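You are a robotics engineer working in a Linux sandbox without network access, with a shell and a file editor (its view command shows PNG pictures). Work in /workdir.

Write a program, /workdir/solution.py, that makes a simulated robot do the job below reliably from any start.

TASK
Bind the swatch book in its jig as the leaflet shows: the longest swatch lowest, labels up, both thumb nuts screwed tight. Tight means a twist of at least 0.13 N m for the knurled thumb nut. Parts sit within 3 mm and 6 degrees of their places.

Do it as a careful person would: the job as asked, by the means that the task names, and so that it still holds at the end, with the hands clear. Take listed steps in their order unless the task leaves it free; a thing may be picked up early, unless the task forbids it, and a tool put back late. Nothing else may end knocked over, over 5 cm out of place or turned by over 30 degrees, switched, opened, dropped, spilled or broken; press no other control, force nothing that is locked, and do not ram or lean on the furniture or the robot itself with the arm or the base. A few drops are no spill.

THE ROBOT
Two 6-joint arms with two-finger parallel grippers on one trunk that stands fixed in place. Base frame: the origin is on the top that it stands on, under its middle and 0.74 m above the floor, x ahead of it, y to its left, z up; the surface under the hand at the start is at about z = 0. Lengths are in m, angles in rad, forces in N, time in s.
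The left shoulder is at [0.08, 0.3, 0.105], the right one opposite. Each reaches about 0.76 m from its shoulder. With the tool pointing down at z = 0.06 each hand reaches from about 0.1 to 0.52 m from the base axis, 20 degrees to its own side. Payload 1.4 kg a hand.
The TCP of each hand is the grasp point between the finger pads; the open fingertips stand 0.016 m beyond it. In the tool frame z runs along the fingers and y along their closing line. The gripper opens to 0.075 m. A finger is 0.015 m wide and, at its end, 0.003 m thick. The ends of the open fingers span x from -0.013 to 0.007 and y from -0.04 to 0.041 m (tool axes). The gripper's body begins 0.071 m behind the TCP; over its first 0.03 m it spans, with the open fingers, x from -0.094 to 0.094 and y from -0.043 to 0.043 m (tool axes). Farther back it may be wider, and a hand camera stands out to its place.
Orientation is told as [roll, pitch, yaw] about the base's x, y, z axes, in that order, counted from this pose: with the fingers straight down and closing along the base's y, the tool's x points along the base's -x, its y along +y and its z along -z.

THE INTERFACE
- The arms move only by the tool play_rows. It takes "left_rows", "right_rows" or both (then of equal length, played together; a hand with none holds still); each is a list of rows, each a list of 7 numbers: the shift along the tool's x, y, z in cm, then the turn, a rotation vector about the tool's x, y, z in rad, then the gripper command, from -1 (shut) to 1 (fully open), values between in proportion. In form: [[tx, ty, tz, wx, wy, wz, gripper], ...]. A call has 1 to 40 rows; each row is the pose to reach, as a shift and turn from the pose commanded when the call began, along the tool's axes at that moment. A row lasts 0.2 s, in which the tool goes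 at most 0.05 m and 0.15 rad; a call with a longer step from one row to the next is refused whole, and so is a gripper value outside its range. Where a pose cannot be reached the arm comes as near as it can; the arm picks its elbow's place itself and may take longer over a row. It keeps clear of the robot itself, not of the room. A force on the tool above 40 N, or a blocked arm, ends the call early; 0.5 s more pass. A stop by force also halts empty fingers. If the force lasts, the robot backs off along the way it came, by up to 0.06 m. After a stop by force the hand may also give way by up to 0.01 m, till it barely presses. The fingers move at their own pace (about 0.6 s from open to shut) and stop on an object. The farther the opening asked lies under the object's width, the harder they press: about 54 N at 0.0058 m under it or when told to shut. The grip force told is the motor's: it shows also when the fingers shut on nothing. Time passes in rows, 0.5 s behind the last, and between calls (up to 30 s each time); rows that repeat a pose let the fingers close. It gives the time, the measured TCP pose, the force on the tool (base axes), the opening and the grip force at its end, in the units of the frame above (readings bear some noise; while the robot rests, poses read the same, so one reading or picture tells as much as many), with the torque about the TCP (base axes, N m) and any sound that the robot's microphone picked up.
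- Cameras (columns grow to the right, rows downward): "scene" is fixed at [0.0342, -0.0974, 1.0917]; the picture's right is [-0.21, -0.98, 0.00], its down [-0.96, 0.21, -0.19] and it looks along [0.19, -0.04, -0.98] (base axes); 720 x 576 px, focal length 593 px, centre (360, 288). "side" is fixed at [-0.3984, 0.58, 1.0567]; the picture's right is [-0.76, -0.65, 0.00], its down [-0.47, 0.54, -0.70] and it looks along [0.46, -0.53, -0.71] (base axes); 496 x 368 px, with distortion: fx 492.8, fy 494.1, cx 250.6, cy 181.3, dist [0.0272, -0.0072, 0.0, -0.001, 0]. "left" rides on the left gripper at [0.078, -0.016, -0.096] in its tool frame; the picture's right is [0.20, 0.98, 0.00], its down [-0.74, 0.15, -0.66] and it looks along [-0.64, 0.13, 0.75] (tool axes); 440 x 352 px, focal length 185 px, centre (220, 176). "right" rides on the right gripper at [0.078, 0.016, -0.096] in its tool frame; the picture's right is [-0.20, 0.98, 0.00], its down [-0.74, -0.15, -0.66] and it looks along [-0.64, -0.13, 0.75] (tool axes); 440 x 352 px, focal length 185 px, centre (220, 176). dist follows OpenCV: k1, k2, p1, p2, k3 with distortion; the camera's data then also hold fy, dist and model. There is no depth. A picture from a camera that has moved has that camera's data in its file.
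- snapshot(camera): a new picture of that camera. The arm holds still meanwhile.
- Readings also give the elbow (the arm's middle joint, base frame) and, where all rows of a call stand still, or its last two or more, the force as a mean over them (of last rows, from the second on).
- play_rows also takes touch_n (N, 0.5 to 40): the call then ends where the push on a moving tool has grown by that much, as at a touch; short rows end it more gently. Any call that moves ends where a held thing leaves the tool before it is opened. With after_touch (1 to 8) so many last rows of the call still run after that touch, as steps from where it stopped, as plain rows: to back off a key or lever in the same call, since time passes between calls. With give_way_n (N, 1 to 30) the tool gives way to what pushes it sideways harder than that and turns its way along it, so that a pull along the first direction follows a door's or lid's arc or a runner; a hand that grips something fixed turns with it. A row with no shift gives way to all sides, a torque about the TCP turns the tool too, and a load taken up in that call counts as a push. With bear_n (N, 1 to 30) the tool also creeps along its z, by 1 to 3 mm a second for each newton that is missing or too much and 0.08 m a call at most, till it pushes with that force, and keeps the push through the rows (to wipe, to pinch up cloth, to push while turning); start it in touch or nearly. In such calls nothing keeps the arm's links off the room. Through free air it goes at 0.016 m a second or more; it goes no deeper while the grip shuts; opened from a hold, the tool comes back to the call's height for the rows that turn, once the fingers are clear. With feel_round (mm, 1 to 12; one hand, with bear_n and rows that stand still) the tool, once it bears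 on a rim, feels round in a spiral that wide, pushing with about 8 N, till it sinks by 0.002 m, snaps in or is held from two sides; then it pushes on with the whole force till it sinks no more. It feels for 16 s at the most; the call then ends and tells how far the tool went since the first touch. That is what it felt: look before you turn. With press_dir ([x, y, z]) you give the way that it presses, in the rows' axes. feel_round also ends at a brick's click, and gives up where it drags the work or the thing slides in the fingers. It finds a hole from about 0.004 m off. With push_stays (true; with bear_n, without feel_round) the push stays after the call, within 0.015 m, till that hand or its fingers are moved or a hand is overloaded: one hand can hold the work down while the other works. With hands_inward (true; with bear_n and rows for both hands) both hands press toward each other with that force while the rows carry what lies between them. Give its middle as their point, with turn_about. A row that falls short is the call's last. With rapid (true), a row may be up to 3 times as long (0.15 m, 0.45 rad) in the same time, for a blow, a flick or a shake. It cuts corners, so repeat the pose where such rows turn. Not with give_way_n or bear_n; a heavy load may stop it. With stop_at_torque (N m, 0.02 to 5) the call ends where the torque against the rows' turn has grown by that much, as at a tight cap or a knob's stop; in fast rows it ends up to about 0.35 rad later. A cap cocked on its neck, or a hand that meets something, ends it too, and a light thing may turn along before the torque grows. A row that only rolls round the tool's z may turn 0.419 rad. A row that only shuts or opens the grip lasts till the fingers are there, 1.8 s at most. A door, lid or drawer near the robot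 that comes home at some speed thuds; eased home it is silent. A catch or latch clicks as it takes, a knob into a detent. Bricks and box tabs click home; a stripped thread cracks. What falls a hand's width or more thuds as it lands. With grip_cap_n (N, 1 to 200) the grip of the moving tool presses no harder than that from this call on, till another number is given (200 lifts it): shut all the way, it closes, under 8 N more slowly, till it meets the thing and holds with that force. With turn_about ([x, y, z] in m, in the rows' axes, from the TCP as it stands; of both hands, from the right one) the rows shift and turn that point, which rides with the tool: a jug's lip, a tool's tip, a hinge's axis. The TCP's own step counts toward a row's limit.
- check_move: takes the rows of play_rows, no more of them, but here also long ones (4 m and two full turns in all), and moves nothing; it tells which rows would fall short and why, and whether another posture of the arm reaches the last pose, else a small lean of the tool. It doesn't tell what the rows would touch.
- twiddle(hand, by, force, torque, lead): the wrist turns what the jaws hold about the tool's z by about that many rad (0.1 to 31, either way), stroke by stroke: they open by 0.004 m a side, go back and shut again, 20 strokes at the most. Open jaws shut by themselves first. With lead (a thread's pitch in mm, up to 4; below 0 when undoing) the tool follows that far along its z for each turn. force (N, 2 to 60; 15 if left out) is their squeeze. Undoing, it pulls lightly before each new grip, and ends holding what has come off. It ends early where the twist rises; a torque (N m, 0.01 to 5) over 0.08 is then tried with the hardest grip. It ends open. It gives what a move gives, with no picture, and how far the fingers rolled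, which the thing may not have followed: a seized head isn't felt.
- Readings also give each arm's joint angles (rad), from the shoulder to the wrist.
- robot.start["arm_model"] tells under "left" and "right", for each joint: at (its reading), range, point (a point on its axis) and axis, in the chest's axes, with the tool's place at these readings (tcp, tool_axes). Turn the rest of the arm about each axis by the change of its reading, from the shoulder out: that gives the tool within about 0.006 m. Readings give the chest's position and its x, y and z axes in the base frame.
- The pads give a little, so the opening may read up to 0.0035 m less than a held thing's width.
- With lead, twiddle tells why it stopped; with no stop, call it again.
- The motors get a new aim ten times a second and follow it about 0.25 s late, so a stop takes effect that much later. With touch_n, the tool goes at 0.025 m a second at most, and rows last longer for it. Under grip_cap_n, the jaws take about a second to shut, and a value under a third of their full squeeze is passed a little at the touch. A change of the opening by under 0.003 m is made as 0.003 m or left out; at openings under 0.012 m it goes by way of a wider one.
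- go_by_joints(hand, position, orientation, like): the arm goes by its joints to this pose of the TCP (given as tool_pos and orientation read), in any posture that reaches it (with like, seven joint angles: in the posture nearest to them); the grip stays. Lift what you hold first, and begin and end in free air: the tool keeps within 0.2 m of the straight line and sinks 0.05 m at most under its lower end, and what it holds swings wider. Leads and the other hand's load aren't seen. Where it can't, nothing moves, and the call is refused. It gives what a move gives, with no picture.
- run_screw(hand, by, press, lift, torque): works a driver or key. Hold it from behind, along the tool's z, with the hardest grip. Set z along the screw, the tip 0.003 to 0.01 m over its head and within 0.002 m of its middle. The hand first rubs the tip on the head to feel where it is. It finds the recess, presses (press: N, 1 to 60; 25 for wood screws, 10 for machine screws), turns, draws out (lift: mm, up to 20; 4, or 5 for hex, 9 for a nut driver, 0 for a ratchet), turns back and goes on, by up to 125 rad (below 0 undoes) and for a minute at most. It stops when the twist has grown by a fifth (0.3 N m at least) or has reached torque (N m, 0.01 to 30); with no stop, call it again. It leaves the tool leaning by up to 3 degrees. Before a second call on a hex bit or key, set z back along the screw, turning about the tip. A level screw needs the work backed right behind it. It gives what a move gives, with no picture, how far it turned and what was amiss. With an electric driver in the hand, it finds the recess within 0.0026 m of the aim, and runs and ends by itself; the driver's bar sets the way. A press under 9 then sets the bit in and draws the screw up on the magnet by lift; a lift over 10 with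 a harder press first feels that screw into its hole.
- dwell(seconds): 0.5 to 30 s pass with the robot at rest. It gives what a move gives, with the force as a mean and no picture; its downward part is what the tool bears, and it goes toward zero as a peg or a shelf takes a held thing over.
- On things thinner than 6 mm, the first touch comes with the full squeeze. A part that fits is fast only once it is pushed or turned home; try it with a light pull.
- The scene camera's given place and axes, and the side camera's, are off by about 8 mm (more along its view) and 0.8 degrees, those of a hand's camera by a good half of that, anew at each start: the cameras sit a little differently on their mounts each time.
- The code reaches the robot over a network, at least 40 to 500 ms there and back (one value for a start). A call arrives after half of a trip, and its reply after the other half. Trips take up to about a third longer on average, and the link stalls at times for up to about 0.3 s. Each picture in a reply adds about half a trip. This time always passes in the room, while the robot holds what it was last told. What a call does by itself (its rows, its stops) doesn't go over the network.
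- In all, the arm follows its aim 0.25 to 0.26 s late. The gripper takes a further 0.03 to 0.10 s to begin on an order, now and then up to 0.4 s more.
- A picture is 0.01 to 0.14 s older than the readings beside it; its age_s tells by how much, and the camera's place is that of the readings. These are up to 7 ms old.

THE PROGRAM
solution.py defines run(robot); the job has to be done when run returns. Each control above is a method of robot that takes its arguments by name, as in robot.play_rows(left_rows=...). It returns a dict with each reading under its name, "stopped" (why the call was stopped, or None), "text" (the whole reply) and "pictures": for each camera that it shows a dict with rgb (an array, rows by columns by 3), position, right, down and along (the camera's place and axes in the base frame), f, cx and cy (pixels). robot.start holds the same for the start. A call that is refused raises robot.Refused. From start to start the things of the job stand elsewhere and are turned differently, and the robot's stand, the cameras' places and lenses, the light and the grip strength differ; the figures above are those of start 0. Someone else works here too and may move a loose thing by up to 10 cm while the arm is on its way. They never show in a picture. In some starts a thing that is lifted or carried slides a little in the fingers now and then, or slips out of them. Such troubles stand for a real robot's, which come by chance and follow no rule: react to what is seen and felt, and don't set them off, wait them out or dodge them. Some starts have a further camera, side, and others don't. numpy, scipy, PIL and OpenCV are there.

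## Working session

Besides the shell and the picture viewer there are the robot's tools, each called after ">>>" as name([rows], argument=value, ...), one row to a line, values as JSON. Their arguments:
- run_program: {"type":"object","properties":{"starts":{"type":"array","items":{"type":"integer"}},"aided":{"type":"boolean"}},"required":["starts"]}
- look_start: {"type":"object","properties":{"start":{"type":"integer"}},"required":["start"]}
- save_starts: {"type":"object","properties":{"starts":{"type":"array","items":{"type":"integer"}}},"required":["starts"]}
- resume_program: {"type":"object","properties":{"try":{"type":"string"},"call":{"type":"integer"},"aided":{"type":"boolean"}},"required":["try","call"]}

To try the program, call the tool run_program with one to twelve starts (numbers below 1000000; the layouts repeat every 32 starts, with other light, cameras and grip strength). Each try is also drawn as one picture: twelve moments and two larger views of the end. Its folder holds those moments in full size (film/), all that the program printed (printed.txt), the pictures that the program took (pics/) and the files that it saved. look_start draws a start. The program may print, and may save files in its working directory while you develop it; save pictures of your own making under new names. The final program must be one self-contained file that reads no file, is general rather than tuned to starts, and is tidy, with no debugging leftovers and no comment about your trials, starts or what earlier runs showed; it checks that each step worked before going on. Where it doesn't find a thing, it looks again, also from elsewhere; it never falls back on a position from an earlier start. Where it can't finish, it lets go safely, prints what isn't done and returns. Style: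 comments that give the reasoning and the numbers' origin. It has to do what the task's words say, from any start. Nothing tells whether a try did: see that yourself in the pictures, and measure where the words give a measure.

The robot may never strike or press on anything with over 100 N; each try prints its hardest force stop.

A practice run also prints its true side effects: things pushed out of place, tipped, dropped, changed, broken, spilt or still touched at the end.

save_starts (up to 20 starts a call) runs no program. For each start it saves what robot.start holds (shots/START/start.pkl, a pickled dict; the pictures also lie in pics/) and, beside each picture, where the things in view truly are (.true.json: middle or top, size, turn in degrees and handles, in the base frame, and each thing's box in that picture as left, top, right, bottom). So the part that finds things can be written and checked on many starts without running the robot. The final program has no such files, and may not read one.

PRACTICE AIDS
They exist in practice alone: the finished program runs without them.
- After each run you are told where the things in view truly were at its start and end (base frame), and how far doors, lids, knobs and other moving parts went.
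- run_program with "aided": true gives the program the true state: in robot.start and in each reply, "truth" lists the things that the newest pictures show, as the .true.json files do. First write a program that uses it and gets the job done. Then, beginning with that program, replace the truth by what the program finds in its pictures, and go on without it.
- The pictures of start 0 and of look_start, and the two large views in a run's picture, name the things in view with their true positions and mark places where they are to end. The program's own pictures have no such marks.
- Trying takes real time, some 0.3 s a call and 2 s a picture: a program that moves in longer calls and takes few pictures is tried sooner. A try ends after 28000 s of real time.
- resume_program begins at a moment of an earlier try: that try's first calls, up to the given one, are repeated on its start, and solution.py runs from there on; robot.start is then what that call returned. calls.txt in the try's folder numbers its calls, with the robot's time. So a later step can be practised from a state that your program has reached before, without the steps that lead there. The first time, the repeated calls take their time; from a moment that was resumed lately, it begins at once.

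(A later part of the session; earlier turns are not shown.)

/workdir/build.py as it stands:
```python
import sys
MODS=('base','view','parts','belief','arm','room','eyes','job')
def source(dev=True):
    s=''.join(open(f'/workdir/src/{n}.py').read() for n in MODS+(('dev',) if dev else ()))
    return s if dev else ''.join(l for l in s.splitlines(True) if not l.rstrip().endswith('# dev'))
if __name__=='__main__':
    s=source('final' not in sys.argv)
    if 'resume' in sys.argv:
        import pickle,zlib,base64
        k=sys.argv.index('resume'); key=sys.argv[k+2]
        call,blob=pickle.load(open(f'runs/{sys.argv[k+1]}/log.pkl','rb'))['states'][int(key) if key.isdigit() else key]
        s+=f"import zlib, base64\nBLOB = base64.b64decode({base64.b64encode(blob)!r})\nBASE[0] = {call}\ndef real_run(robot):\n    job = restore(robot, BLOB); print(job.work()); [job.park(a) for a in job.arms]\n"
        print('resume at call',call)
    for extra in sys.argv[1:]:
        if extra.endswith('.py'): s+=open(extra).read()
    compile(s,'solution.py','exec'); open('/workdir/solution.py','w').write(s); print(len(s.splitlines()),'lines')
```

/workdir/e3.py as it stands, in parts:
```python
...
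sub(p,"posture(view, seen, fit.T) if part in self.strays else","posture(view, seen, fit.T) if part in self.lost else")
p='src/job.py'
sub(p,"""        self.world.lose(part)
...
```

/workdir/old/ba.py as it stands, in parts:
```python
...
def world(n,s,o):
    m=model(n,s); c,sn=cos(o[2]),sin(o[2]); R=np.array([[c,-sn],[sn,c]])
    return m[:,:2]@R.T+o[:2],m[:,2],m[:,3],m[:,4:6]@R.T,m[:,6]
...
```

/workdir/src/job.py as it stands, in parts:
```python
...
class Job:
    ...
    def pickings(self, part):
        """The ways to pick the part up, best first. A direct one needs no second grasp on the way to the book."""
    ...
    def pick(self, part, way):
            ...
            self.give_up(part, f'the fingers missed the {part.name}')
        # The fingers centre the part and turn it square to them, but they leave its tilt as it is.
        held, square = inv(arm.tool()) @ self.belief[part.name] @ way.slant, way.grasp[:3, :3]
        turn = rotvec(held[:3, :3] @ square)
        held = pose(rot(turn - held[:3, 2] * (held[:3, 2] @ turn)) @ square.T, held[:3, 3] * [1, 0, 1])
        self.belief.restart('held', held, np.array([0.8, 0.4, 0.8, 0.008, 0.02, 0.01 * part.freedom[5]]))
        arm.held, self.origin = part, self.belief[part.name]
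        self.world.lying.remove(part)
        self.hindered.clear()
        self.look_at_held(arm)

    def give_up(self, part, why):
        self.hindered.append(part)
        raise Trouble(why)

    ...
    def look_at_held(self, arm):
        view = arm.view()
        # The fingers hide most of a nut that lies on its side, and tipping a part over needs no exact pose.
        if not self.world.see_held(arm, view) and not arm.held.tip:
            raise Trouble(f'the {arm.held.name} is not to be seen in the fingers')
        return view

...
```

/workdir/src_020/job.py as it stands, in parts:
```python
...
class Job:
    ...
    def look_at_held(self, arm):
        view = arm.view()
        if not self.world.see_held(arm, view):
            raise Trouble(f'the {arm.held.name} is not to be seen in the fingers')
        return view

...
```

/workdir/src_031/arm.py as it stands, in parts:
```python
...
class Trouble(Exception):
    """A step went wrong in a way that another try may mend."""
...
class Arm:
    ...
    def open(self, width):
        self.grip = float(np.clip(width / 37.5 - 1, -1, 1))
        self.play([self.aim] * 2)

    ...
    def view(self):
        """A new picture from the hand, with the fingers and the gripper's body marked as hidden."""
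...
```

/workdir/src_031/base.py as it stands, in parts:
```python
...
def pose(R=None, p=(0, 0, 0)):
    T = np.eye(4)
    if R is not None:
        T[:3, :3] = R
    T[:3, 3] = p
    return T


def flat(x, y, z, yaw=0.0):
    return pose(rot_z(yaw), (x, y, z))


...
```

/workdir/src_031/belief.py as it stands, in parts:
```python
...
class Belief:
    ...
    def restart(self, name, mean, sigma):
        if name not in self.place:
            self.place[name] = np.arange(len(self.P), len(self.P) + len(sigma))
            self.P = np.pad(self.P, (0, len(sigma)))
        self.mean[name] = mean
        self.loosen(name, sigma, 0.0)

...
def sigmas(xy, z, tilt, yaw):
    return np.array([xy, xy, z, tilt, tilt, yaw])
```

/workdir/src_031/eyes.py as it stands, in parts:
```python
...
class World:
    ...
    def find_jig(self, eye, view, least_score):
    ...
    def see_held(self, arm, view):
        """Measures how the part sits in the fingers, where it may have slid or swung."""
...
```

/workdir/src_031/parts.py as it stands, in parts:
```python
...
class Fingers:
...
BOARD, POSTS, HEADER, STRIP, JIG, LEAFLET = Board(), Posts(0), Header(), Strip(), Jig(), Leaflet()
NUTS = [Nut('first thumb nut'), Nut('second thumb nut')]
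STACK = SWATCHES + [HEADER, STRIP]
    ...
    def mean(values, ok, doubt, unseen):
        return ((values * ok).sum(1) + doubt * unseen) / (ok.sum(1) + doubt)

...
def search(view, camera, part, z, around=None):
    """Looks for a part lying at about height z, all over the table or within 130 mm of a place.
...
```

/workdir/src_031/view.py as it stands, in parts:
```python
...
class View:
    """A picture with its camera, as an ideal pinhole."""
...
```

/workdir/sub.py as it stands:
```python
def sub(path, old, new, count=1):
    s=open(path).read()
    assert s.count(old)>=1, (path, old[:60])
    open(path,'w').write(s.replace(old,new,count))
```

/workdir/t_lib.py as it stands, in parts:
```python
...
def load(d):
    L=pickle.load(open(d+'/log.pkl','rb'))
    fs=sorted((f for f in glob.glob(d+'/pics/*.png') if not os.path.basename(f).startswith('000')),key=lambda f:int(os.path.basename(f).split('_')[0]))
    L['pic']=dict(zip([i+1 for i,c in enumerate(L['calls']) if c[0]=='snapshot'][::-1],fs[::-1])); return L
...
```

View /workdir/v/a.png

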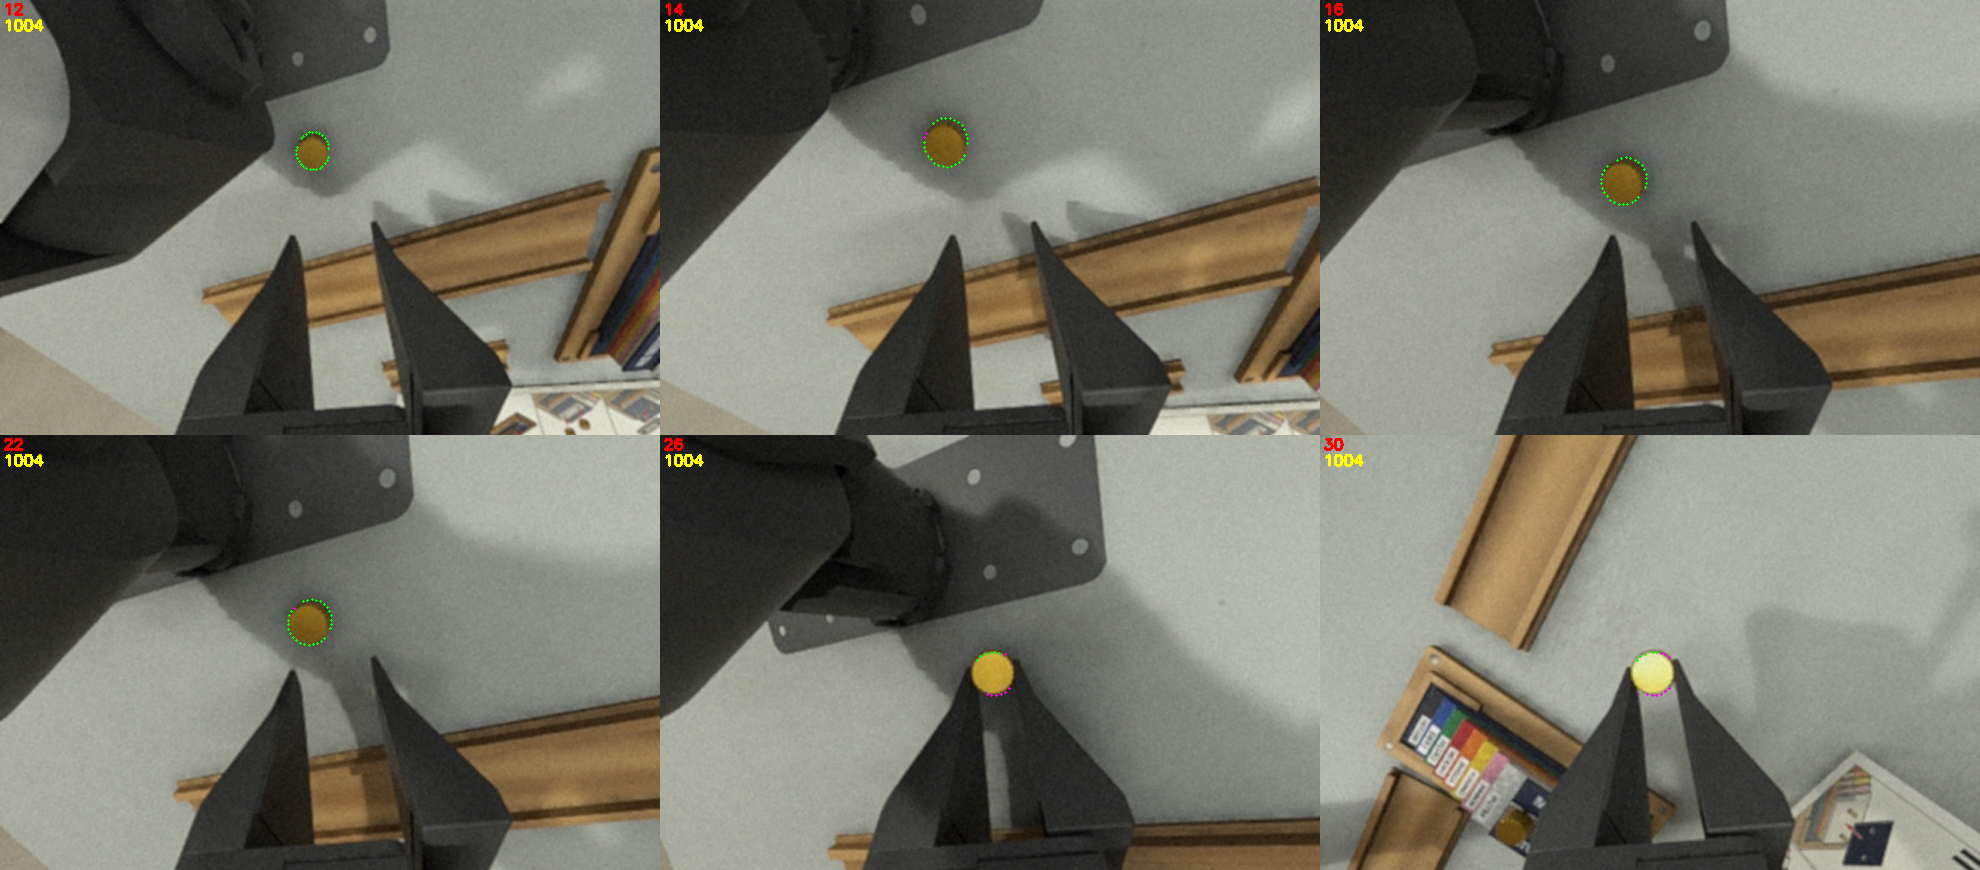

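```bash
cd /workdir && python - <<'E'
from sub import sub
sub('src/job.py',"""        self.hindered.clear()
        self.look_at_held(arm)

""","""        self.hindered.clear()
        # The fingers hide much of a nut that they hold askew, and a part that is only moved aside needs no exact pose.
        if not self.world.see_held(arm, arm.view()) and way.direct and not part.tip:
            raise Trouble(f'the {part.name} is not to be seen in the fingers')

""")
sub('src/job.py',"""        # The fingers hide most of a nut that lies on its side, and tipping a part over needs no exact pose.
        if not self.world.see_held(arm, view) and not arm.held.tip:
""","""        if not self.world.see_held(arm, view):
""")
E
cat > t_layouts.py <<'E'
from t_lib import *
import json
cv2.setNumThreads(1)
class R:
    Refused=Exception
    def __init__(s,start): s.start=start
def layout(k):
    seen={}
    for s in range(k,300,32):
        for f in glob.glob(f'/workdir/shots/{s}/**/*.true.json',recursive=True):
            j=json.load(open(f))
            for t in (j if isinstance(j,list) else j['things']): seen[(t['name'],tuple(int(round(50*x)) for x in t['centre'][:2]))]=t
    return list(seen.values())
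def true_pose(t,part):
    c=np.array(t['centre'])*1e3; z=0 if part in NUTS or part is BOARD else c[2]-part.thick/2
    return flat(c[0],c[1],z,radians(t['yaw']+90))@flat(-(part.x0+part.x1)/2,0,0)
class NoTable:
    coloured=None
    def at(s,i,p): return np.zeros(len(p))
if __name__=='__main__':
  rng=np.random.default_rng(0)
  for k in range(int(sys.argv[1]),32,2):
    things=layout(k); J=None
    for s in range(k,300,32):
        if os.path.exists(f'cases/{s}.pkl'):
            st,pic,_=pickle.load(open(f'cases/{s}.pkl','rb')); J=Job(R(st))
            if J.world.find_jig(J.overview,View(pic,[]),0.5): break
            J=None
    if J is None:
        for f in glob.glob('cases/0*_start*.pkl'):
            if int(re.search(r'start(\d+)',f)[1])%32==k:
                st,pic,_=pickle.load(open(f,'rb')); J=Job(R(st))
                if J.world.find_jig(J.overview,View(pic,[]),0.5): break
    if J is None or JIG.name not in J.belief.mean: print(k,'no jig'); continue
    J.table=NoTable(); out=[]
    J.belief.P*=0.02
    for part in [BOARD]+STACK+NUTS[:1]:
        for t in [t for t in things if ('thumb nut' if part in NUTS else part.name) in t['name']]:
            T=true_pose(t,part); costs=[]
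            for trial in range(8):
                for a in J.arms: J.belief.mean[a.errors][9:12]=rng.normal(0,[.04,.03,.06])
                J.belief.restart(part.name,flat(*rng.normal(0,[9,4]),0)@T,sigmas(1,1,.01,.01)); J.sweeps={}
                o=J.pickings(part); costs.append(o[0].cost if o else 99)
                if trial==0 and costs[0]<3: break
            if max(costs)>7: out.append(f"{part.name[:5]}{T[:2,3].round()} {np.round(costs).astype(int)}")
    print(k,J.belief['jig'][:2,3].round(),*out,flush=True)
E
(OMP_NUM_THREADS=1 python t_layouts.py 0 > o1.txt 2>&1 & OMP_NUM_THREADS=1 python t_layouts.py 1 > o2.txt 2>&1; wait); sort -n o1.txt o2.txt
```

```text
0 [ 300. -103.]
1 [287. -48.]
2 [ 231. -606.]
3 [332. 203.]
4 [279.  -2.]
5 [286.  -7.]
6 [304. 192.]
7 [287. 195.]
8 [ 326. -202.] first[ 578. -473.] [5 5 8 5 5 8 5 5]
9 [ 320. -105.]
10 [296. 109.]
11 [286.  -9.]
12 [292.  30.] first[ 128. -255.] [ 6  6  4  6 26  6  5  4]
13 [ 244. -115.]
14 [ 337. -123.]
15 [325. 218.]
16 [312. -86.]
17 [304. 192.]
18 [ 300. -215.]
19 [ 247. -604.]
20 [298. -54.]
21 [ 298. -203.]
22 [ 303. -197.]
23 [300.  -5.]
24 [303. 179.]
25 [ 319. -116.]
26 [307.  13.]
27 [289. 188.]
28 [310. 104.]
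29 [290. 208.]
30 [322.   2.]
31 [312.   3.]
```

```bash
cd /workdir && python build.py
```

```text
2337 lines
```

>>> run_program(starts=[1024,1025,1026,1027,1028,1029,1030,1031,1032,1037,1038,1041], aided=true)

```text
start 1024: the program ran to its end; ended at 1865 s after 896 calls; force stops 0; side effects: none; picture: runs/033_start1024/film.png
truly, at the start (base frame, m): back board middle [0.405, 0.19, 0.025], turned -1.0 degrees; black swatch card middle [0.18, -0.411, 0.014], turned -99.0 degrees; blue swatch card middle [0.22, 0.095, 0.014], turned -110.0 degrees; green swatch card middle [0.278, 0.255, 0.014], turned -110.0 degrees; red swatch card middle [0.206, -0.243, 0.014], turned -99.0 degrees; orange swatch card middle [0.249, 0.175, 0.014], turned -110.0 degrees; yellow swatch card middle [0.167, -0.495, 0.014], turned -99.0 degrees; pink swatch card middle [0.191, 0.015, 0.014], turned -110.0 degrees; white swatch card middle [0.391, -0.45, 0.002], turned 123.0 degrees; header card middle [0.364, -0.257, 0.014], turned -87.0 degrees; binding strip middle [0.368, -0.337, 0.014], turned -87.0 degrees; knurled thumb nut middle [0.433, -0.322, 0.007], turned -139.0 degrees; knurled thumb nut middle [0.537, -0.389, 0.007], turned -104.0 degrees; ribbed rest middle [0.365, -0.292, 0.006], turned -87.0 degrees; folded grey t-shirt middle [0.613, 0.36, 0.031], turned -3.0 degrees; folded grey t-shirt middle [0.603, 0.362, 0.01], turned -2.0 degrees
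truly, at the end (base frame, m): back board middle [0.301, -0.1, 0.035], turned -90.0 degrees; black swatch card middle [0.291, -0.1, 0.016], turned -90.0 degrees; blue swatch card middle [0.297, -0.1, 0.02], turned -91.0 degrees; green swatch card middle [0.304, -0.1, 0.024], turned -91.0 degrees; red swatch card middle [0.309, -0.099, 0.028], turned -92.0 degrees; orange swatch card middle [0.315, -0.1, 0.032], turned -91.0 degrees; yellow swatch card middle [0.321, -0.1, 0.036], turned -91.0 degrees; pink swatch card middle [0.328, -0.101, 0.04], turned -91.0 degrees; white swatch card middle [0.333, -0.101, 0.044], turned -91.0 degrees; header card middle [0.342, -0.101, 0.047], turned -91.0 degrees; binding strip middle [0.341, -0.101, 0.051], turned -91.0 degrees; knurled thumb nut middle [0.32, -0.1, 0.059], turned -33.0 degrees; knurled thumb nut middle [0.365, -0.101, 0.059], turned -76.0 degrees
The book is bound, and both thumb nuts are tight.
calls 896 troubles 3 []

start 1025: the program ran to its end; ended at 1929 s after 1054 calls; force stops 0; side effects: none; picture: runs/033_start1025/film.png
truly, at the start (base frame, m): back board middle [0.347, 0.168, 0.025], turned -5.0 degrees; black swatch card middle [0.266, -0.323, 0.014], turned -93.0 degrees; blue swatch card middle [0.19, 0.181, 0.014], turned -99.0 degrees; green swatch card middle [0.217, 0.349, 0.014], turned -99.0 degrees; red swatch card middle [0.276, -0.154, 0.014], turned -93.0 degrees; orange swatch card middle [0.204, 0.265, 0.014], turned -99.0 degrees; yellow swatch card middle [0.261, -0.408, 0.014], turned -93.0 degrees; pink swatch card middle [0.177, 0.097, 0.014], turned -99.0 degrees; white swatch card middle [0.138, -0.096, 0.002], turned 19.0 degrees;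 header card middle [0.435, -0.173, 0.014], turned -107.0 degrees; binding strip middle [0.413, -0.25, 0.014], turned -107.0 degrees; knurled thumb nut middle [0.412, -0.427, 0.007], turned -2.0 degrees; knurled thumb nut middle [0.453, -0.414, 0.007], turned -97.0 degrees; ribbed rest middle [0.425, -0.207, 0.006], turned -107.0 degrees; ribbed rest middle [0.269, -0.279, 0.006], turned -93.0 degrees; ribbed rest middle [0.197, 0.22, 0.006], turned -99.0 degrees
truly, at the end (base frame, m): back board middle [0.302, -0.05, 0.035], turned -90.0 degrees; black swatch card middle [0.293, -0.05, 0.016], turned -90.0 degrees; blue swatch card middle [0.298, -0.05, 0.02], turned -90.0 degrees; green swatch card middle [0.304, -0.05, 0.024], turned -91.0 degrees; red swatch card middle [0.311, -0.05, 0.028], turned -91.0 degrees; orange swatch card middle [0.316, -0.049, 0.032], turned -91.0 degrees; yellow swatch card middle [0.322, -0.05, 0.036], turned -91.0 degrees; pink swatch card middle [0.328, -0.05, 0.04], turned -91.0 degrees; white swatch card middle [0.335, -0.05, 0.044], turned -92.0 degrees; header card middle [0.342, -0.05, 0.047], turned -92.0 degrees; binding strip middle [0.342, -0.05, 0.051], turned -93.0 degrees; knurled thumb nut middle [0.366, -0.051, 0.059], turned -76.0 degrees; knurled thumb nut middle [0.321, -0.05, 0.059], turned -63.0 degrees
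The book is bound, and both thumb nuts are tight.
calls 1054 troubles 1 []

start 1026: the program ran to its end; ended at 1610 s after 840 calls; force stops 0; side effects: none; picture: runs/033_start1026/film.png
truly, at the start (base frame, m): back board middle [0.431, 0.383, 0.025], turned 175.0 degrees; black swatch card middle [0.16, -0.093, 0.014], turned -86.0 degrees; blue swatch card middle [0.208, 0.389, 0.014], turned -98.0 degrees; green swatch card middle [0.231, 0.558, 0.014], turned -98.0 degrees; red swatch card middle [0.15, 0.076, 0.014], turned -86.0 degrees; orange swatch card middle [0.22, 0.474, 0.014], turned -98.0 degrees; yellow swatch card middle [0.165, -0.178, 0.014], turned -86.0 degrees; pink swatch card middle [0.196, 0.305, 0.014], turned -98.0 degrees; white swatch card middle [0.407, -0.156, 0.002], turned 71.0 degrees; header card middle [0.37, 0.067, 0.014], turned -100.0 degrees; binding strip middle [0.357, -0.012, 0.014], turned -100.0 degrees; knurled thumb nut middle [0.394, -0.287, 0.007], turned 126.0 degrees; knurled thumb nut middle [0.439, 0.145, 0.007], turned 12.0 degrees; binding leaflet middle [0.608, 0.227, 0.133], turned -91.0 degrees; folded blue t-shirt middle [0.605, -0.26, 0.031], turned 3.0 degrees; folded blue t-shirt middle [0.603, -0.253, 0.01], turned 3.0 degrees
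truly, at the end (base frame, m): back board middle [0.3, 0.2, 0.035], turned -90.0 degrees; black swatch card middle [0.291, 0.201, 0.016], turned -91.0 degrees; blue swatch card middle [0.298, 0.2, 0.02], turned -91.0 degrees; green swatch card middle [0.304, 0.201, 0.024], turned -91.0 degrees; red swatch card middle [0.31, 0.2, 0.028], turned -91.0 degrees; orange swatch card middle [0.316, 0.201, 0.032], turned -91.0 degrees; yellow swatch card middle [0.322, 0.2, 0.036], turned -91.0 degrees; pink swatch card middle [0.328, 0.2, 0.04], turned -91.0 degrees; white swatch card middle [0.334, 0.2, 0.044], turned -92.0 degrees; header card middle [0.342, 0.2, 0.047], turned -91.0 degrees; binding strip middle [0.342, 0.2, 0.051], turned -92.0 degrees; knurled thumb nut middle [0.319, 0.2, 0.059], turned -30.0 degrees; knurled thumb nut middle [0.364, 0.199, 0.059], turned -4.0 degrees; ribbed rest middle [0.213, 0.429, 0.006], turned -98.0 degrees
The book is bound, and both thumb nuts are tight.
calls 840 troubles 1 []

start 1027: the program ran to its end; ended at 1626 s after 813 calls; force stops 0; side effects: none; picture: runs/033_start1027/film.png
truly, at the start (base frame, m): back board middle [0.364, 0.393, 0.025], turned -21.0 degrees; black swatch card middle [0.184, -0.098, 0.014], turned -90.0 degrees; blue swatch card middle [0.195, 0.4, 0.014], turned -89.0 degrees; green swatch card middle [0.192, 0.569, 0.014], turned -89.0 degrees; red swatch card middle [0.183, 0.072, 0.014], turned -90.0 degrees; orange swatch card middle [0.193, 0.485, 0.014], turned -89.0 degrees; yellow swatch card middle [0.184, -0.183, 0.014], turned -90.0 degrees; pink swatch card middle [0.196, 0.315, 0.014], turned -89.0 degrees; white swatch card middle [0.136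, -0.018, 0.012], turned 41.0 degrees; header card middle [0.393, 0.039, 0.014], turned -125.0 degrees; binding strip middle [0.346, -0.027, 0.014], turned -125.0 degrees; knurled thumb nut middle [0.413, -0.127, 0.007], turned -80.0 degrees; knurled thumb nut middle [0.29, -0.264, 0.007], turned 129.0 degrees; binding leaflet middle [0.566, 0.224, 0.133], turned -87.0 degrees; folded blue t-shirt middle [0.605, -0.26, 0.031], turned 3.0 degrees; folded blue t-shirt middle [0.603, -0.253, 0.01], turned 3.0 degrees
truly, at the end (base frame, m): back board middle [0.3, 0.2, 0.035], turned -90.0 degrees; black swatch card middle [0.291, 0.2, 0.016], turned -91.0 degrees; blue swatch card middle [0.297, 0.2, 0.02], turned -91.0 degrees; green swatch card middle [0.303, 0.2, 0.024], turned -91.0 degrees; red swatch card middle [0.31, 0.201, 0.028], turned -91.0 degrees; orange swatch card middle [0.315, 0.201, 0.032], turned -91.0 degrees; yellow swatch card middle [0.322, 0.2, 0.036], turned -91.0 degrees; pink swatch card middle [0.327, 0.2, 0.04], turned -91.0 degrees; white swatch card middle [0.334, 0.2, 0.044], turned -92.0 degrees; header card middle [0.341, 0.2, 0.047], turned -92.0 degrees; binding strip middle [0.341, 0.2, 0.051], turned -92.0 degrees; knurled thumb nut middle [0.364, 0.2, 0.059], turned -168.0 degrees; knurled thumb nut middle [0.319, 0.2, 0.059], turned 53.0 degrees
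The book is bound, and both thumb nuts are tight.
calls 813 troubles 0 []

start 1028: the program ran to its end; ended at 1808 s after 867 calls; force stops 0; side effects: none; picture: runs/033_start1028/film.png
truly, at the start (base frame, m): back board middle [0.378, 0.235, 0.025], turned -5.0 degrees; black swatch card middle [0.234, -0.305, 0.014], turned -81.0 degrees; blue swatch card middle [0.24, 0.189, 0.014], turned -80.0 degrees; green swatch card middle [0.21, 0.356, 0.014], turned -80.0 degrees; red swatch card middle [0.208, -0.137, 0.014], turned -81.0 degrees; orange swatch card middle [0.225, 0.272, 0.014], turned -80.0 degrees; yellow swatch card middle [0.248, -0.389, 0.014], turned -81.0 degrees; pink swatch card middle [0.256, 0.105, 0.014], turned -80.0 degrees; white swatch card middle [0.421, -0.102, 0.017], turned 63.0 degrees; header card middle [0.393, -0.121, 0.014], turned -92.0 degrees; binding strip middle [0.391, -0.201, 0.014], turned -92.0 degrees; knurled thumb nut middle [0.366, -0.396, 0.007], turned 13.0 degrees; knurled thumb nut middle [0.371, -0.262, 0.007], turned 93.0 degrees; ribbed rest middle [0.392, -0.156, 0.006], turned -92.0 degrees; ribbed rest middle [0.233, 0.228, 0.006], turned -80.0 degrees; ribbed rest middle [0.227, -0.26, 0.006], turned -81.0 degrees
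truly, at the end (base frame, m): back board middle [0.301, 0.0, 0.035], turned -90.0 degrees; black swatch card middle [0.291, 0.0, 0.016], turned -91.0 degrees; blue swatch card middle [0.297, 0.001, 0.02], turned -91.0 degrees; green swatch card middle [0.304, 0.0, 0.024], turned -91.0 degrees; red swatch card middle [0.31, 0.0, 0.028], turned -91.0 degrees; orange swatch card middle [0.315, 0.0, 0.032], turned -91.0 degrees; yellow swatch card middle [0.321, -0.001, 0.036], turned -91.0 degrees; pink swatch card middle [0.328, -0.001, 0.04], turned -91.0 degrees; white swatch card middle [0.334, 0.0, 0.044], turned -91.0 degrees; header card middle [0.342, 0.0, 0.047], turned -92.0 degrees; binding strip middle [0.342, 0.0, 0.051], turned -90.0 degrees; knurled thumb nut middle [0.365, -0.001, 0.059], turned -28.0 degrees; knurled thumb nut middle [0.32, 0.0, 0.059], turned 60.0 degrees
The book is bound, and both thumb nuts are tight.
calls 867 troubles 2 []

start 1029: the program ran to its end; ended at 2153 s after 943 calls; force stops 0; side effects: none; picture: runs/033_start1029/film.png
truly, at the start (base frame, m): back board middle [0.36, 0.163, 0.025], turned 12.0 degrees; black swatch card middle [0.286, -0.329, 0.014], turned -85.0 degrees; blue swatch card middle [0.187, 0.229, 0.014], turned -93.0 degrees; green swatch card middle [0.197, 0.398, 0.014], turned -93.0 degrees; red swatch card middle [0.272, -0.159, 0.014], turned -85.0 degrees; orange swatch card middle [0.192, 0.313, 0.014], turned -93.0 degrees; yellow swatch card middle [0.293, -0.413, 0.014], turned -85.0 degrees; pink swatch card middle [0.182, 0.144, 0.014], turned -93.0 degrees; white swatch card middle [0.541, -0.27, 0.002], turned 92.0 degrees; header card middle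 [0.4, -0.13, 0.014], turned -90.0 degrees; binding strip middle [0.4, -0.21, 0.014], turned -90.0 degrees; knurled thumb nut middle [0.469, -0.057, 0.007], turned -63.0 degrees; knurled thumb nut middle [0.084, -0.135, 0.007], turned 99.0 degrees; ribbed rest middle [0.282, -0.284, 0.006], turned -85.0 degrees; ribbed rest middle [0.4, -0.165, 0.006], turned -90.0 degrees; ribbed rest middle [0.189, 0.268, 0.006], turned -93.0 degrees
truly, at the end (base frame, m): back board middle [0.301, -0.001, 0.035], turned -90.0 degrees; black swatch card middle [0.291, 0.0, 0.016], turned -90.0 degrees; blue swatch card middle [0.297, -0.001, 0.02], turned -90.0 degrees; green swatch card middle [0.303, -0.001, 0.024], turned -90.0 degrees; red swatch card middle [0.31, 0.0, 0.028], turned -90.0 degrees; orange swatch card middle [0.315, -0.001, 0.032], turned -90.0 degrees; yellow swatch card middle [0.321, -0.001, 0.036], turned -89.0 degrees; pink swatch card middle [0.327, -0.001, 0.04], turned -88.0 degrees; white swatch card middle [0.333, -0.001, 0.044], turned -88.0 degrees; header card middle [0.342, 0.0, 0.047], turned -89.0 degrees; binding strip middle [0.408, -0.104, 0.013], turned 77.0 degrees; knurled thumb nut middle [0.469, -0.057, 0.007], turned -63.0 degrees; knurled thumb nut middle [0.084, -0.135, 0.007], turned 99.0 degrees
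Not finished, because the binding strip is not where it was. Still to be bound or tightened: binding strip, first thumb nut, second thumb nut.
calls 943 troubles 20 []

start 1030: the program ran to its end; ended at 1846 s after 933 calls; force stops 0; side effects: none; picture: runs/033_start1030/film.png
truly, at the start (base frame, m): back board middle [0.403, 0.367, 0.025], turned -3.0 degrees; black swatch card middle [0.171, -0.102, 0.014], turned -92.0 degrees; blue swatch card middle [0.215, 0.413, 0.014], turned -111.0 degrees; green swatch card middle [0.275, 0.572, 0.014], turned -111.0 degrees; red swatch card middle [0.177, 0.068, 0.014], turned -92.0 degrees; orange swatch card middle [0.245, 0.492, 0.014], turned -111.0 degrees; yellow swatch card middle [0.168, -0.187, 0.014], turned -92.0 degrees; pink swatch card middle [0.184, 0.333, 0.014], turned -111.0 degrees; white swatch card middle [0.328, -0.169, 0.002], turned -110.0 degrees; header card middle [0.411, 0.102, 0.014], turned -92.0 degrees; binding strip middle [0.408, 0.022, 0.014], turned -92.0 degrees; knurled thumb nut middle [0.457, -0.21, 0.007], turned -9.0 degrees; knurled thumb nut middle [0.372, -0.068, 0.007], turned 120.0 degrees; folded blue t-shirt middle [0.605, -0.26, 0.031], turned 3.0 degrees; folded blue t-shirt middle [0.603, -0.253, 0.01], turned 3.0 degrees; binding leaflet middle [0.586, 0.118, 0.133], turned -83.0 degrees
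truly, at the end (base frame, m): back board middle [0.301, 0.2, 0.035], turned -90.0 degrees; black swatch card middle [0.292, 0.201, 0.016], turned -90.0 degrees; blue swatch card middle [0.297, 0.201, 0.02], turned -90.0 degrees; green swatch card middle [0.304, 0.201, 0.024], turned -90.0 degrees; red swatch card middle [0.31, 0.201, 0.028], turned -90.0 degrees; orange swatch card middle [0.316, 0.2, 0.032], turned -91.0 degrees; yellow swatch card middle [0.322, 0.2, 0.036], turned -91.0 degrees; pink swatch card middle [0.327, 0.2, 0.04], turned -91.0 degrees; white swatch card middle [0.334, 0.199, 0.044], turned -91.0 degrees; header card middle [0.343, 0.199, 0.047], turned -91.0 degrees; binding strip middle [0.342, 0.199, 0.051], turned -91.0 degrees; knurled thumb nut middle [0.32, 0.2, 0.059], turned 158.0 degrees; knurled thumb nut middle [0.365, 0.199, 0.059], turned 72.0 degrees; ribbed rest middle [0.229, 0.45, 0.006], turned -111.0 degrees
The book is bound, and both thumb nuts are tight.
calls 933 troubles 3 []

start 1031: the program ran to its end; ended at 1324 s after 693 calls; force stops 0; side effects: none; picture: runs/033_start1031/film.png
truly, at the start (base frame, m): back board middle [0.397, 0.451, 0.025], turned 7.0 degrees; black swatch card middle [0.166, -0.082, 0.014], turned -90.0 degrees; blue swatch card middle [0.245, 0.394, 0.014], turned -88.0 degrees; green swatch card middle [0.241, 0.564, 0.014], turned -88.0 degrees; red swatch card middle [0.167, 0.088, 0.014], turned -90.0 degrees; orange swatch card middle [0.243, 0.479, 0.014], turned -88.0 degrees; yellow swatch card middle [0.166, -0.167, 0.014], turned -90.0 degrees; pink swatch card middle [0.248, 0.309, 0.014], turned -88.0 degrees; white swatch card middle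 [0.35, -0.226, 0.002], turned -176.0 degrees; header card middle [0.366, 0.056, 0.014], turned -121.0 degrees; binding strip middle [0.325, -0.013, 0.014], turned -121.0 degrees; knurled thumb nut middle [0.444, 0.037, 0.007], turned 107.0 degrees; knurled thumb nut middle [0.456, 0.157, 0.007], turned -98.0 degrees; binding leaflet middle [0.599, 0.209, 0.133], turned -90.0 degrees; folded blue t-shirt middle [0.605, -0.26, 0.031], turned 3.0 degrees; ribbed rest middle [0.244, 0.434, 0.006], turned -88.0 degrees
truly, at the end (base frame, m): back board middle [0.301, 0.2, 0.035], turned -90.0 degrees; black swatch card middle [0.291, 0.201, 0.016], turned -90.0 degrees; blue swatch card middle [0.298, 0.2, 0.02], turned -91.0 degrees; green swatch card middle [0.304, 0.2, 0.024], turned -90.0 degrees; red swatch card middle [0.309, 0.2, 0.028], turned -91.0 degrees; orange swatch card middle [0.315, 0.201, 0.032], turned -91.0 degrees; yellow swatch card middle [0.322, 0.2, 0.036], turned -91.0 degrees; pink swatch card middle [0.329, 0.2, 0.04], turned -91.0 degrees; white swatch card middle [0.334, 0.2, 0.044], turned -91.0 degrees; header card middle [0.342, 0.2, 0.047], turned -91.0 degrees; binding strip middle [0.342, 0.2, 0.051], turned -92.0 degrees; knurled thumb nut middle [0.32, 0.2, 0.059], turned 34.0 degrees; knurled thumb nut middle [0.365, 0.199, 0.059], turned 155.0 degrees
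The book is bound, and both thumb nuts are tight.
calls 693 troubles 0 []

start 1032: the program ran to its end; ended at 1676 s after 832 calls; force stops 0; side effects: none; picture: runs/033_start1032/film.png
truly, at the start (base frame, m): back board middle [0.388, 0.17, 0.025], turned 164.0 degrees; black swatch card middle [0.247, -0.523, 0.014], turned -88.0 degrees; blue swatch card middle [0.168, 0.02, 0.014], turned -102.0 degrees; green swatch card middle [0.203, 0.187, 0.014], turned -102.0 degrees; red swatch card middle [0.241, -0.353, 0.014], turned -88.0 degrees; orange swatch card middle [0.186, 0.104, 0.014], turned -102.0 degrees; yellow swatch card middle [0.25, -0.608, 0.014], turned -88.0 degrees; pink swatch card middle [0.151, -0.063, 0.014], turned -102.0 degrees; white swatch card middle [0.274, -0.439, 0.014], turned 93.0 degrees; header card middle [0.418, -0.326, 0.014], turned -101.0 degrees; binding strip middle [0.403, -0.405, 0.014], turned -101.0 degrees; knurled thumb nut middle [0.433, -0.582, 0.007], turned 137.0 degrees; knurled thumb nut middle [0.578, -0.473, 0.007], turned -84.0 degrees; ribbed rest middle [0.412, -0.36, 0.006], turned -101.0 degrees; binding leaflet middle [0.593, -0.223, 0.133], turned -89.0 degrees; folded grey t-shirt middle [0.613, 0.26, 0.031], turned -3.0 degrees
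truly, at the end (base frame, m): back board middle [0.302, -0.2, 0.035], turned -90.0 degrees; black swatch card middle [0.292, -0.2, 0.016], turned -90.0 degrees; blue swatch card middle [0.298, -0.201, 0.02], turned -90.0 degrees; green swatch card middle [0.304, -0.2, 0.024], turned -90.0 degrees; red swatch card middle [0.31, -0.2, 0.028], turned -90.0 degrees; orange swatch card middle [0.316, -0.2, 0.032], turned -90.0 degrees; yellow swatch card middle [0.322, -0.2, 0.036], turned -90.0 degrees; pink swatch card middle [0.328, -0.2, 0.04], turned -90.0 degrees; white swatch card middle [0.334, -0.201, 0.044], turned -91.0 degrees; header card middle [0.342, -0.201, 0.047], turned -91.0 degrees; binding strip middle [0.342, -0.201, 0.051], turned -92.0 degrees; knurled thumb nut middle [0.366, -0.201, 0.059], turned 88.0 degrees; knurled thumb nut middle [0.321, -0.2, 0.059], turned -43.0 degrees
The book is bound, and both thumb nuts are tight.
calls 832 troubles 0 []

start 1037: the program ran to its end; ended at 2179 s after 1047 calls; force stops 0; side effects: none; picture: runs/033_start1037/film.png
truly, at the start (base frame, m): back board middle [0.372, 0.098, 0.025], turned -7.0 degrees; black swatch card middle [0.211, -0.376, 0.014], turned -88.0 degrees; blue swatch card middle [0.217, 0.125, 0.014], turned -89.0 degrees; green swatch card middle [0.213, 0.295, 0.014], turned -89.0 degrees; red swatch card middle [0.205, -0.206, 0.014], turned -88.0 degrees; orange swatch card middle [0.215, 0.21, 0.014], turned -89.0 degrees; yellow swatch card middle [0.214, -0.461, 0.014], turned -88.0 degrees; pink swatch card middle [0.219, 0.04, 0.014], turned -89.0 degrees; white swatch card middle [0.377, -0.418, 0.002], turned 36.0 degrees; header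 card middle [0.362, -0.215, 0.014], turned -90.0 degrees; binding strip middle [0.362, -0.295, 0.014], turned -90.0 degrees; knurled thumb nut middle [0.099, -0.524, 0.007], turned 99.0 degrees; knurled thumb nut middle [0.293, -0.283, 0.007], turned 166.0 degrees; ribbed rest middle [0.362, -0.25, 0.006], turned -90.0 degrees; folded grey t-shirt middle [0.563, 0.36, 0.031], turned -3.0 degrees; folded grey t-shirt middle [0.553, 0.362, 0.01], turned -2.0 degrees
truly, at the end (base frame, m): back board middle [0.251, -0.1, 0.035], turned -90.0 degrees; black swatch card middle [0.242, -0.1, 0.016], turned -91.0 degrees; blue swatch card middle [0.249, -0.1, 0.02], turned -91.0 degrees; green swatch card middle [0.254, -0.1, 0.024], turned -91.0 degrees; red swatch card middle [0.261, -0.1, 0.028], turned -90.0 degrees; orange swatch card middle [0.266, -0.101, 0.032], turned -90.0 degrees; yellow swatch card middle [0.273, -0.1, 0.036], turned -91.0 degrees; pink swatch card middle [0.279, -0.1, 0.04], turned -91.0 degrees; white swatch card middle [0.284, -0.1, 0.044], turned -91.0 degrees; header card middle [0.292, -0.1, 0.047], turned -91.0 degrees; binding strip middle [0.293, -0.101, 0.051], turned -91.0 degrees; knurled thumb nut middle [0.315, -0.101, 0.059], turned 151.0 degrees; knurled thumb nut middle [0.271, -0.1, 0.059], turned -74.0 degrees
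The book is bound, and both thumb nuts are tight.
calls 1047 troubles 6 []

start 1038: the program ran to its end; ended at 1755 s after 872 calls; force stops 0; side effects: none; picture: runs/033_start1038/film.png
truly, at the start (base frame, m): back board middle [0.322, 0.075, 0.025], turned -138.0 degrees; black swatch card middle [0.433, -0.468, 0.014], turned -67.0 degrees; blue swatch card middle [0.213, -0.004, 0.014], turned -54.0 degrees; green swatch card middle [0.113, 0.133, 0.014], turned -54.0 degrees; red swatch card middle [0.366, -0.311, 0.014], turned -67.0 degrees; orange swatch card middle [0.163, 0.064, 0.014], turned -54.0 degrees; yellow swatch card middle [0.466, -0.546, 0.014], turned -67.0 degrees; pink swatch card middle [0.264, -0.073, 0.014], turned -54.0 degrees; white swatch card middle [0.532, -0.296, 0.002], turned 40.0 degrees; header card middle [0.523, -0.201, 0.014], turned -43.0 degrees; binding strip middle [0.581, -0.255, 0.014], turned -43.0 degrees; knurled thumb nut middle [0.456, -0.134, 0.007], turned -81.0 degrees; knurled thumb nut middle [0.679, -0.321, 0.007], turned -137.0 degrees; folded grey t-shirt middle [0.249, 0.405, 0.031], turned 42.0 degrees; folded grey t-shirt middle [0.241, 0.4, 0.01], turned 43.0 degrees; ribbed rest middle [0.415, -0.426, 0.006], turned -67.0 degrees
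truly, at the end (base frame, m): back board middle [0.354, -0.141, 0.035], turned -45.0 degrees; black swatch card middle [0.348, -0.147, 0.016], turned -45.0 degrees; blue swatch card middle [0.352, -0.144, 0.02], turned -45.0 degrees; green swatch card middle [0.357, -0.138, 0.024], turned -45.0 degrees; red swatch card middle [0.361, -0.135, 0.028], turned -45.0 degrees; orange swatch card middle [0.366, -0.13, 0.032], turned -45.0 degrees; yellow swatch card middle [0.37, -0.126, 0.036], turned -45.0 degrees; pink swatch card middle [0.373, -0.122, 0.04], turned -45.0 degrees; white swatch card middle [0.377, -0.117, 0.044], turned -46.0 degrees; header card middle [0.383, -0.111, 0.047], turned -46.0 degrees; binding strip middle [0.383, -0.112, 0.051], turned -47.0 degrees; knurled thumb nut middle [0.4, -0.096, 0.059], turned -24.0 degrees; knurled thumb nut middle [0.368, -0.127, 0.059], turned 61.0 degrees; brown-lidded stock tub middle [-0.081, 0.696, 0.048], turned -75.0 degrees; low button pot middle [-0.389, 0.552, 0.025], turned -45.0 degrees; tall button pot middle [-0.453, 0.615, 0.037], turned -45.0 degrees
The book is bound, and both thumb nuts are tight.
calls 872 troubles 3 []

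start 1041: the program ran to its end; ended at 1739 s after 855 calls; force stops 0; side effects: none; picture: runs/033_start1041/film.png
truly, at the start (base frame, m): back board middle [0.424, 0.477, 0.025], turned 5.0 degrees; black swatch card middle [0.19, -0.082, 0.014], turned -95.0 degrees; blue swatch card middle [0.221, 0.436, 0.014], turned -89.0 degrees; green swatch card middle [0.217, 0.605, 0.014], turned -89.0 degrees; red swatch card middle [0.205, 0.088, 0.014], turned -95.0 degrees; orange swatch card middle [0.219, 0.521, 0.014], turned -89.0 degrees; yellow swatch card middle [0.183, -0.166, 0.014], turned -95.0 degrees; pink swatch card middle [0.223, 0.351, 0.014], turned -89.0 degrees; white swatch card middle [0.354, -0.185, 0.002], turned 14.0 degrees; header card middle [0.327, -0.002, 0.014], turned -90.0 degrees; binding strip middle [0.328, -0.082, 0.014], turned -90.0 degrees; knurled thumb nut middle [0.521, -0.032, 0.007], turned -163.0 degrees; knurled thumb nut middle [0.461, -0.193, 0.007], turned 176.0 degrees; binding leaflet middle [0.596, 0.249, 0.133], turned -92.0 degrees; folded blue t-shirt middle [0.605, -0.26, 0.031], turned 3.0 degrees; folded blue t-shirt middle [0.603, -0.253, 0.01], turned 3.0 degrees
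truly, at the end (base frame, m): back board middle [0.301, 0.2, 0.035], turned -90.0 degrees; black swatch card middle [0.291, 0.2, 0.016], turned -91.0 degrees; blue swatch card middle [0.297, 0.201, 0.02], turned -91.0 degrees; green swatch card middle [0.304, 0.199, 0.024], turned -90.0 degrees; red swatch card middle [0.309, 0.2, 0.028], turned -90.0 degrees; orange swatch card middle [0.316, 0.199, 0.032], turned -91.0 degrees; yellow swatch card middle [0.321, 0.199, 0.036], turned -91.0 degrees; pink swatch card middle [0.327, 0.2, 0.04], turned -91.0 degrees; white swatch card middle [0.334, 0.2, 0.044], turned -92.0 degrees; header card middle [0.342, 0.2, 0.047], turned -92.0 degrees; binding strip middle [0.342, 0.199, 0.051], turned -91.0 degrees; knurled thumb nut middle [0.365, 0.2, 0.059], turned 179.0 degrees; knurled thumb nut middle [0.32, 0.2, 0.059], turned 164.0 degrees
The book is bound, and both thumb nuts are tight.
calls 855 troubles 4 []
```

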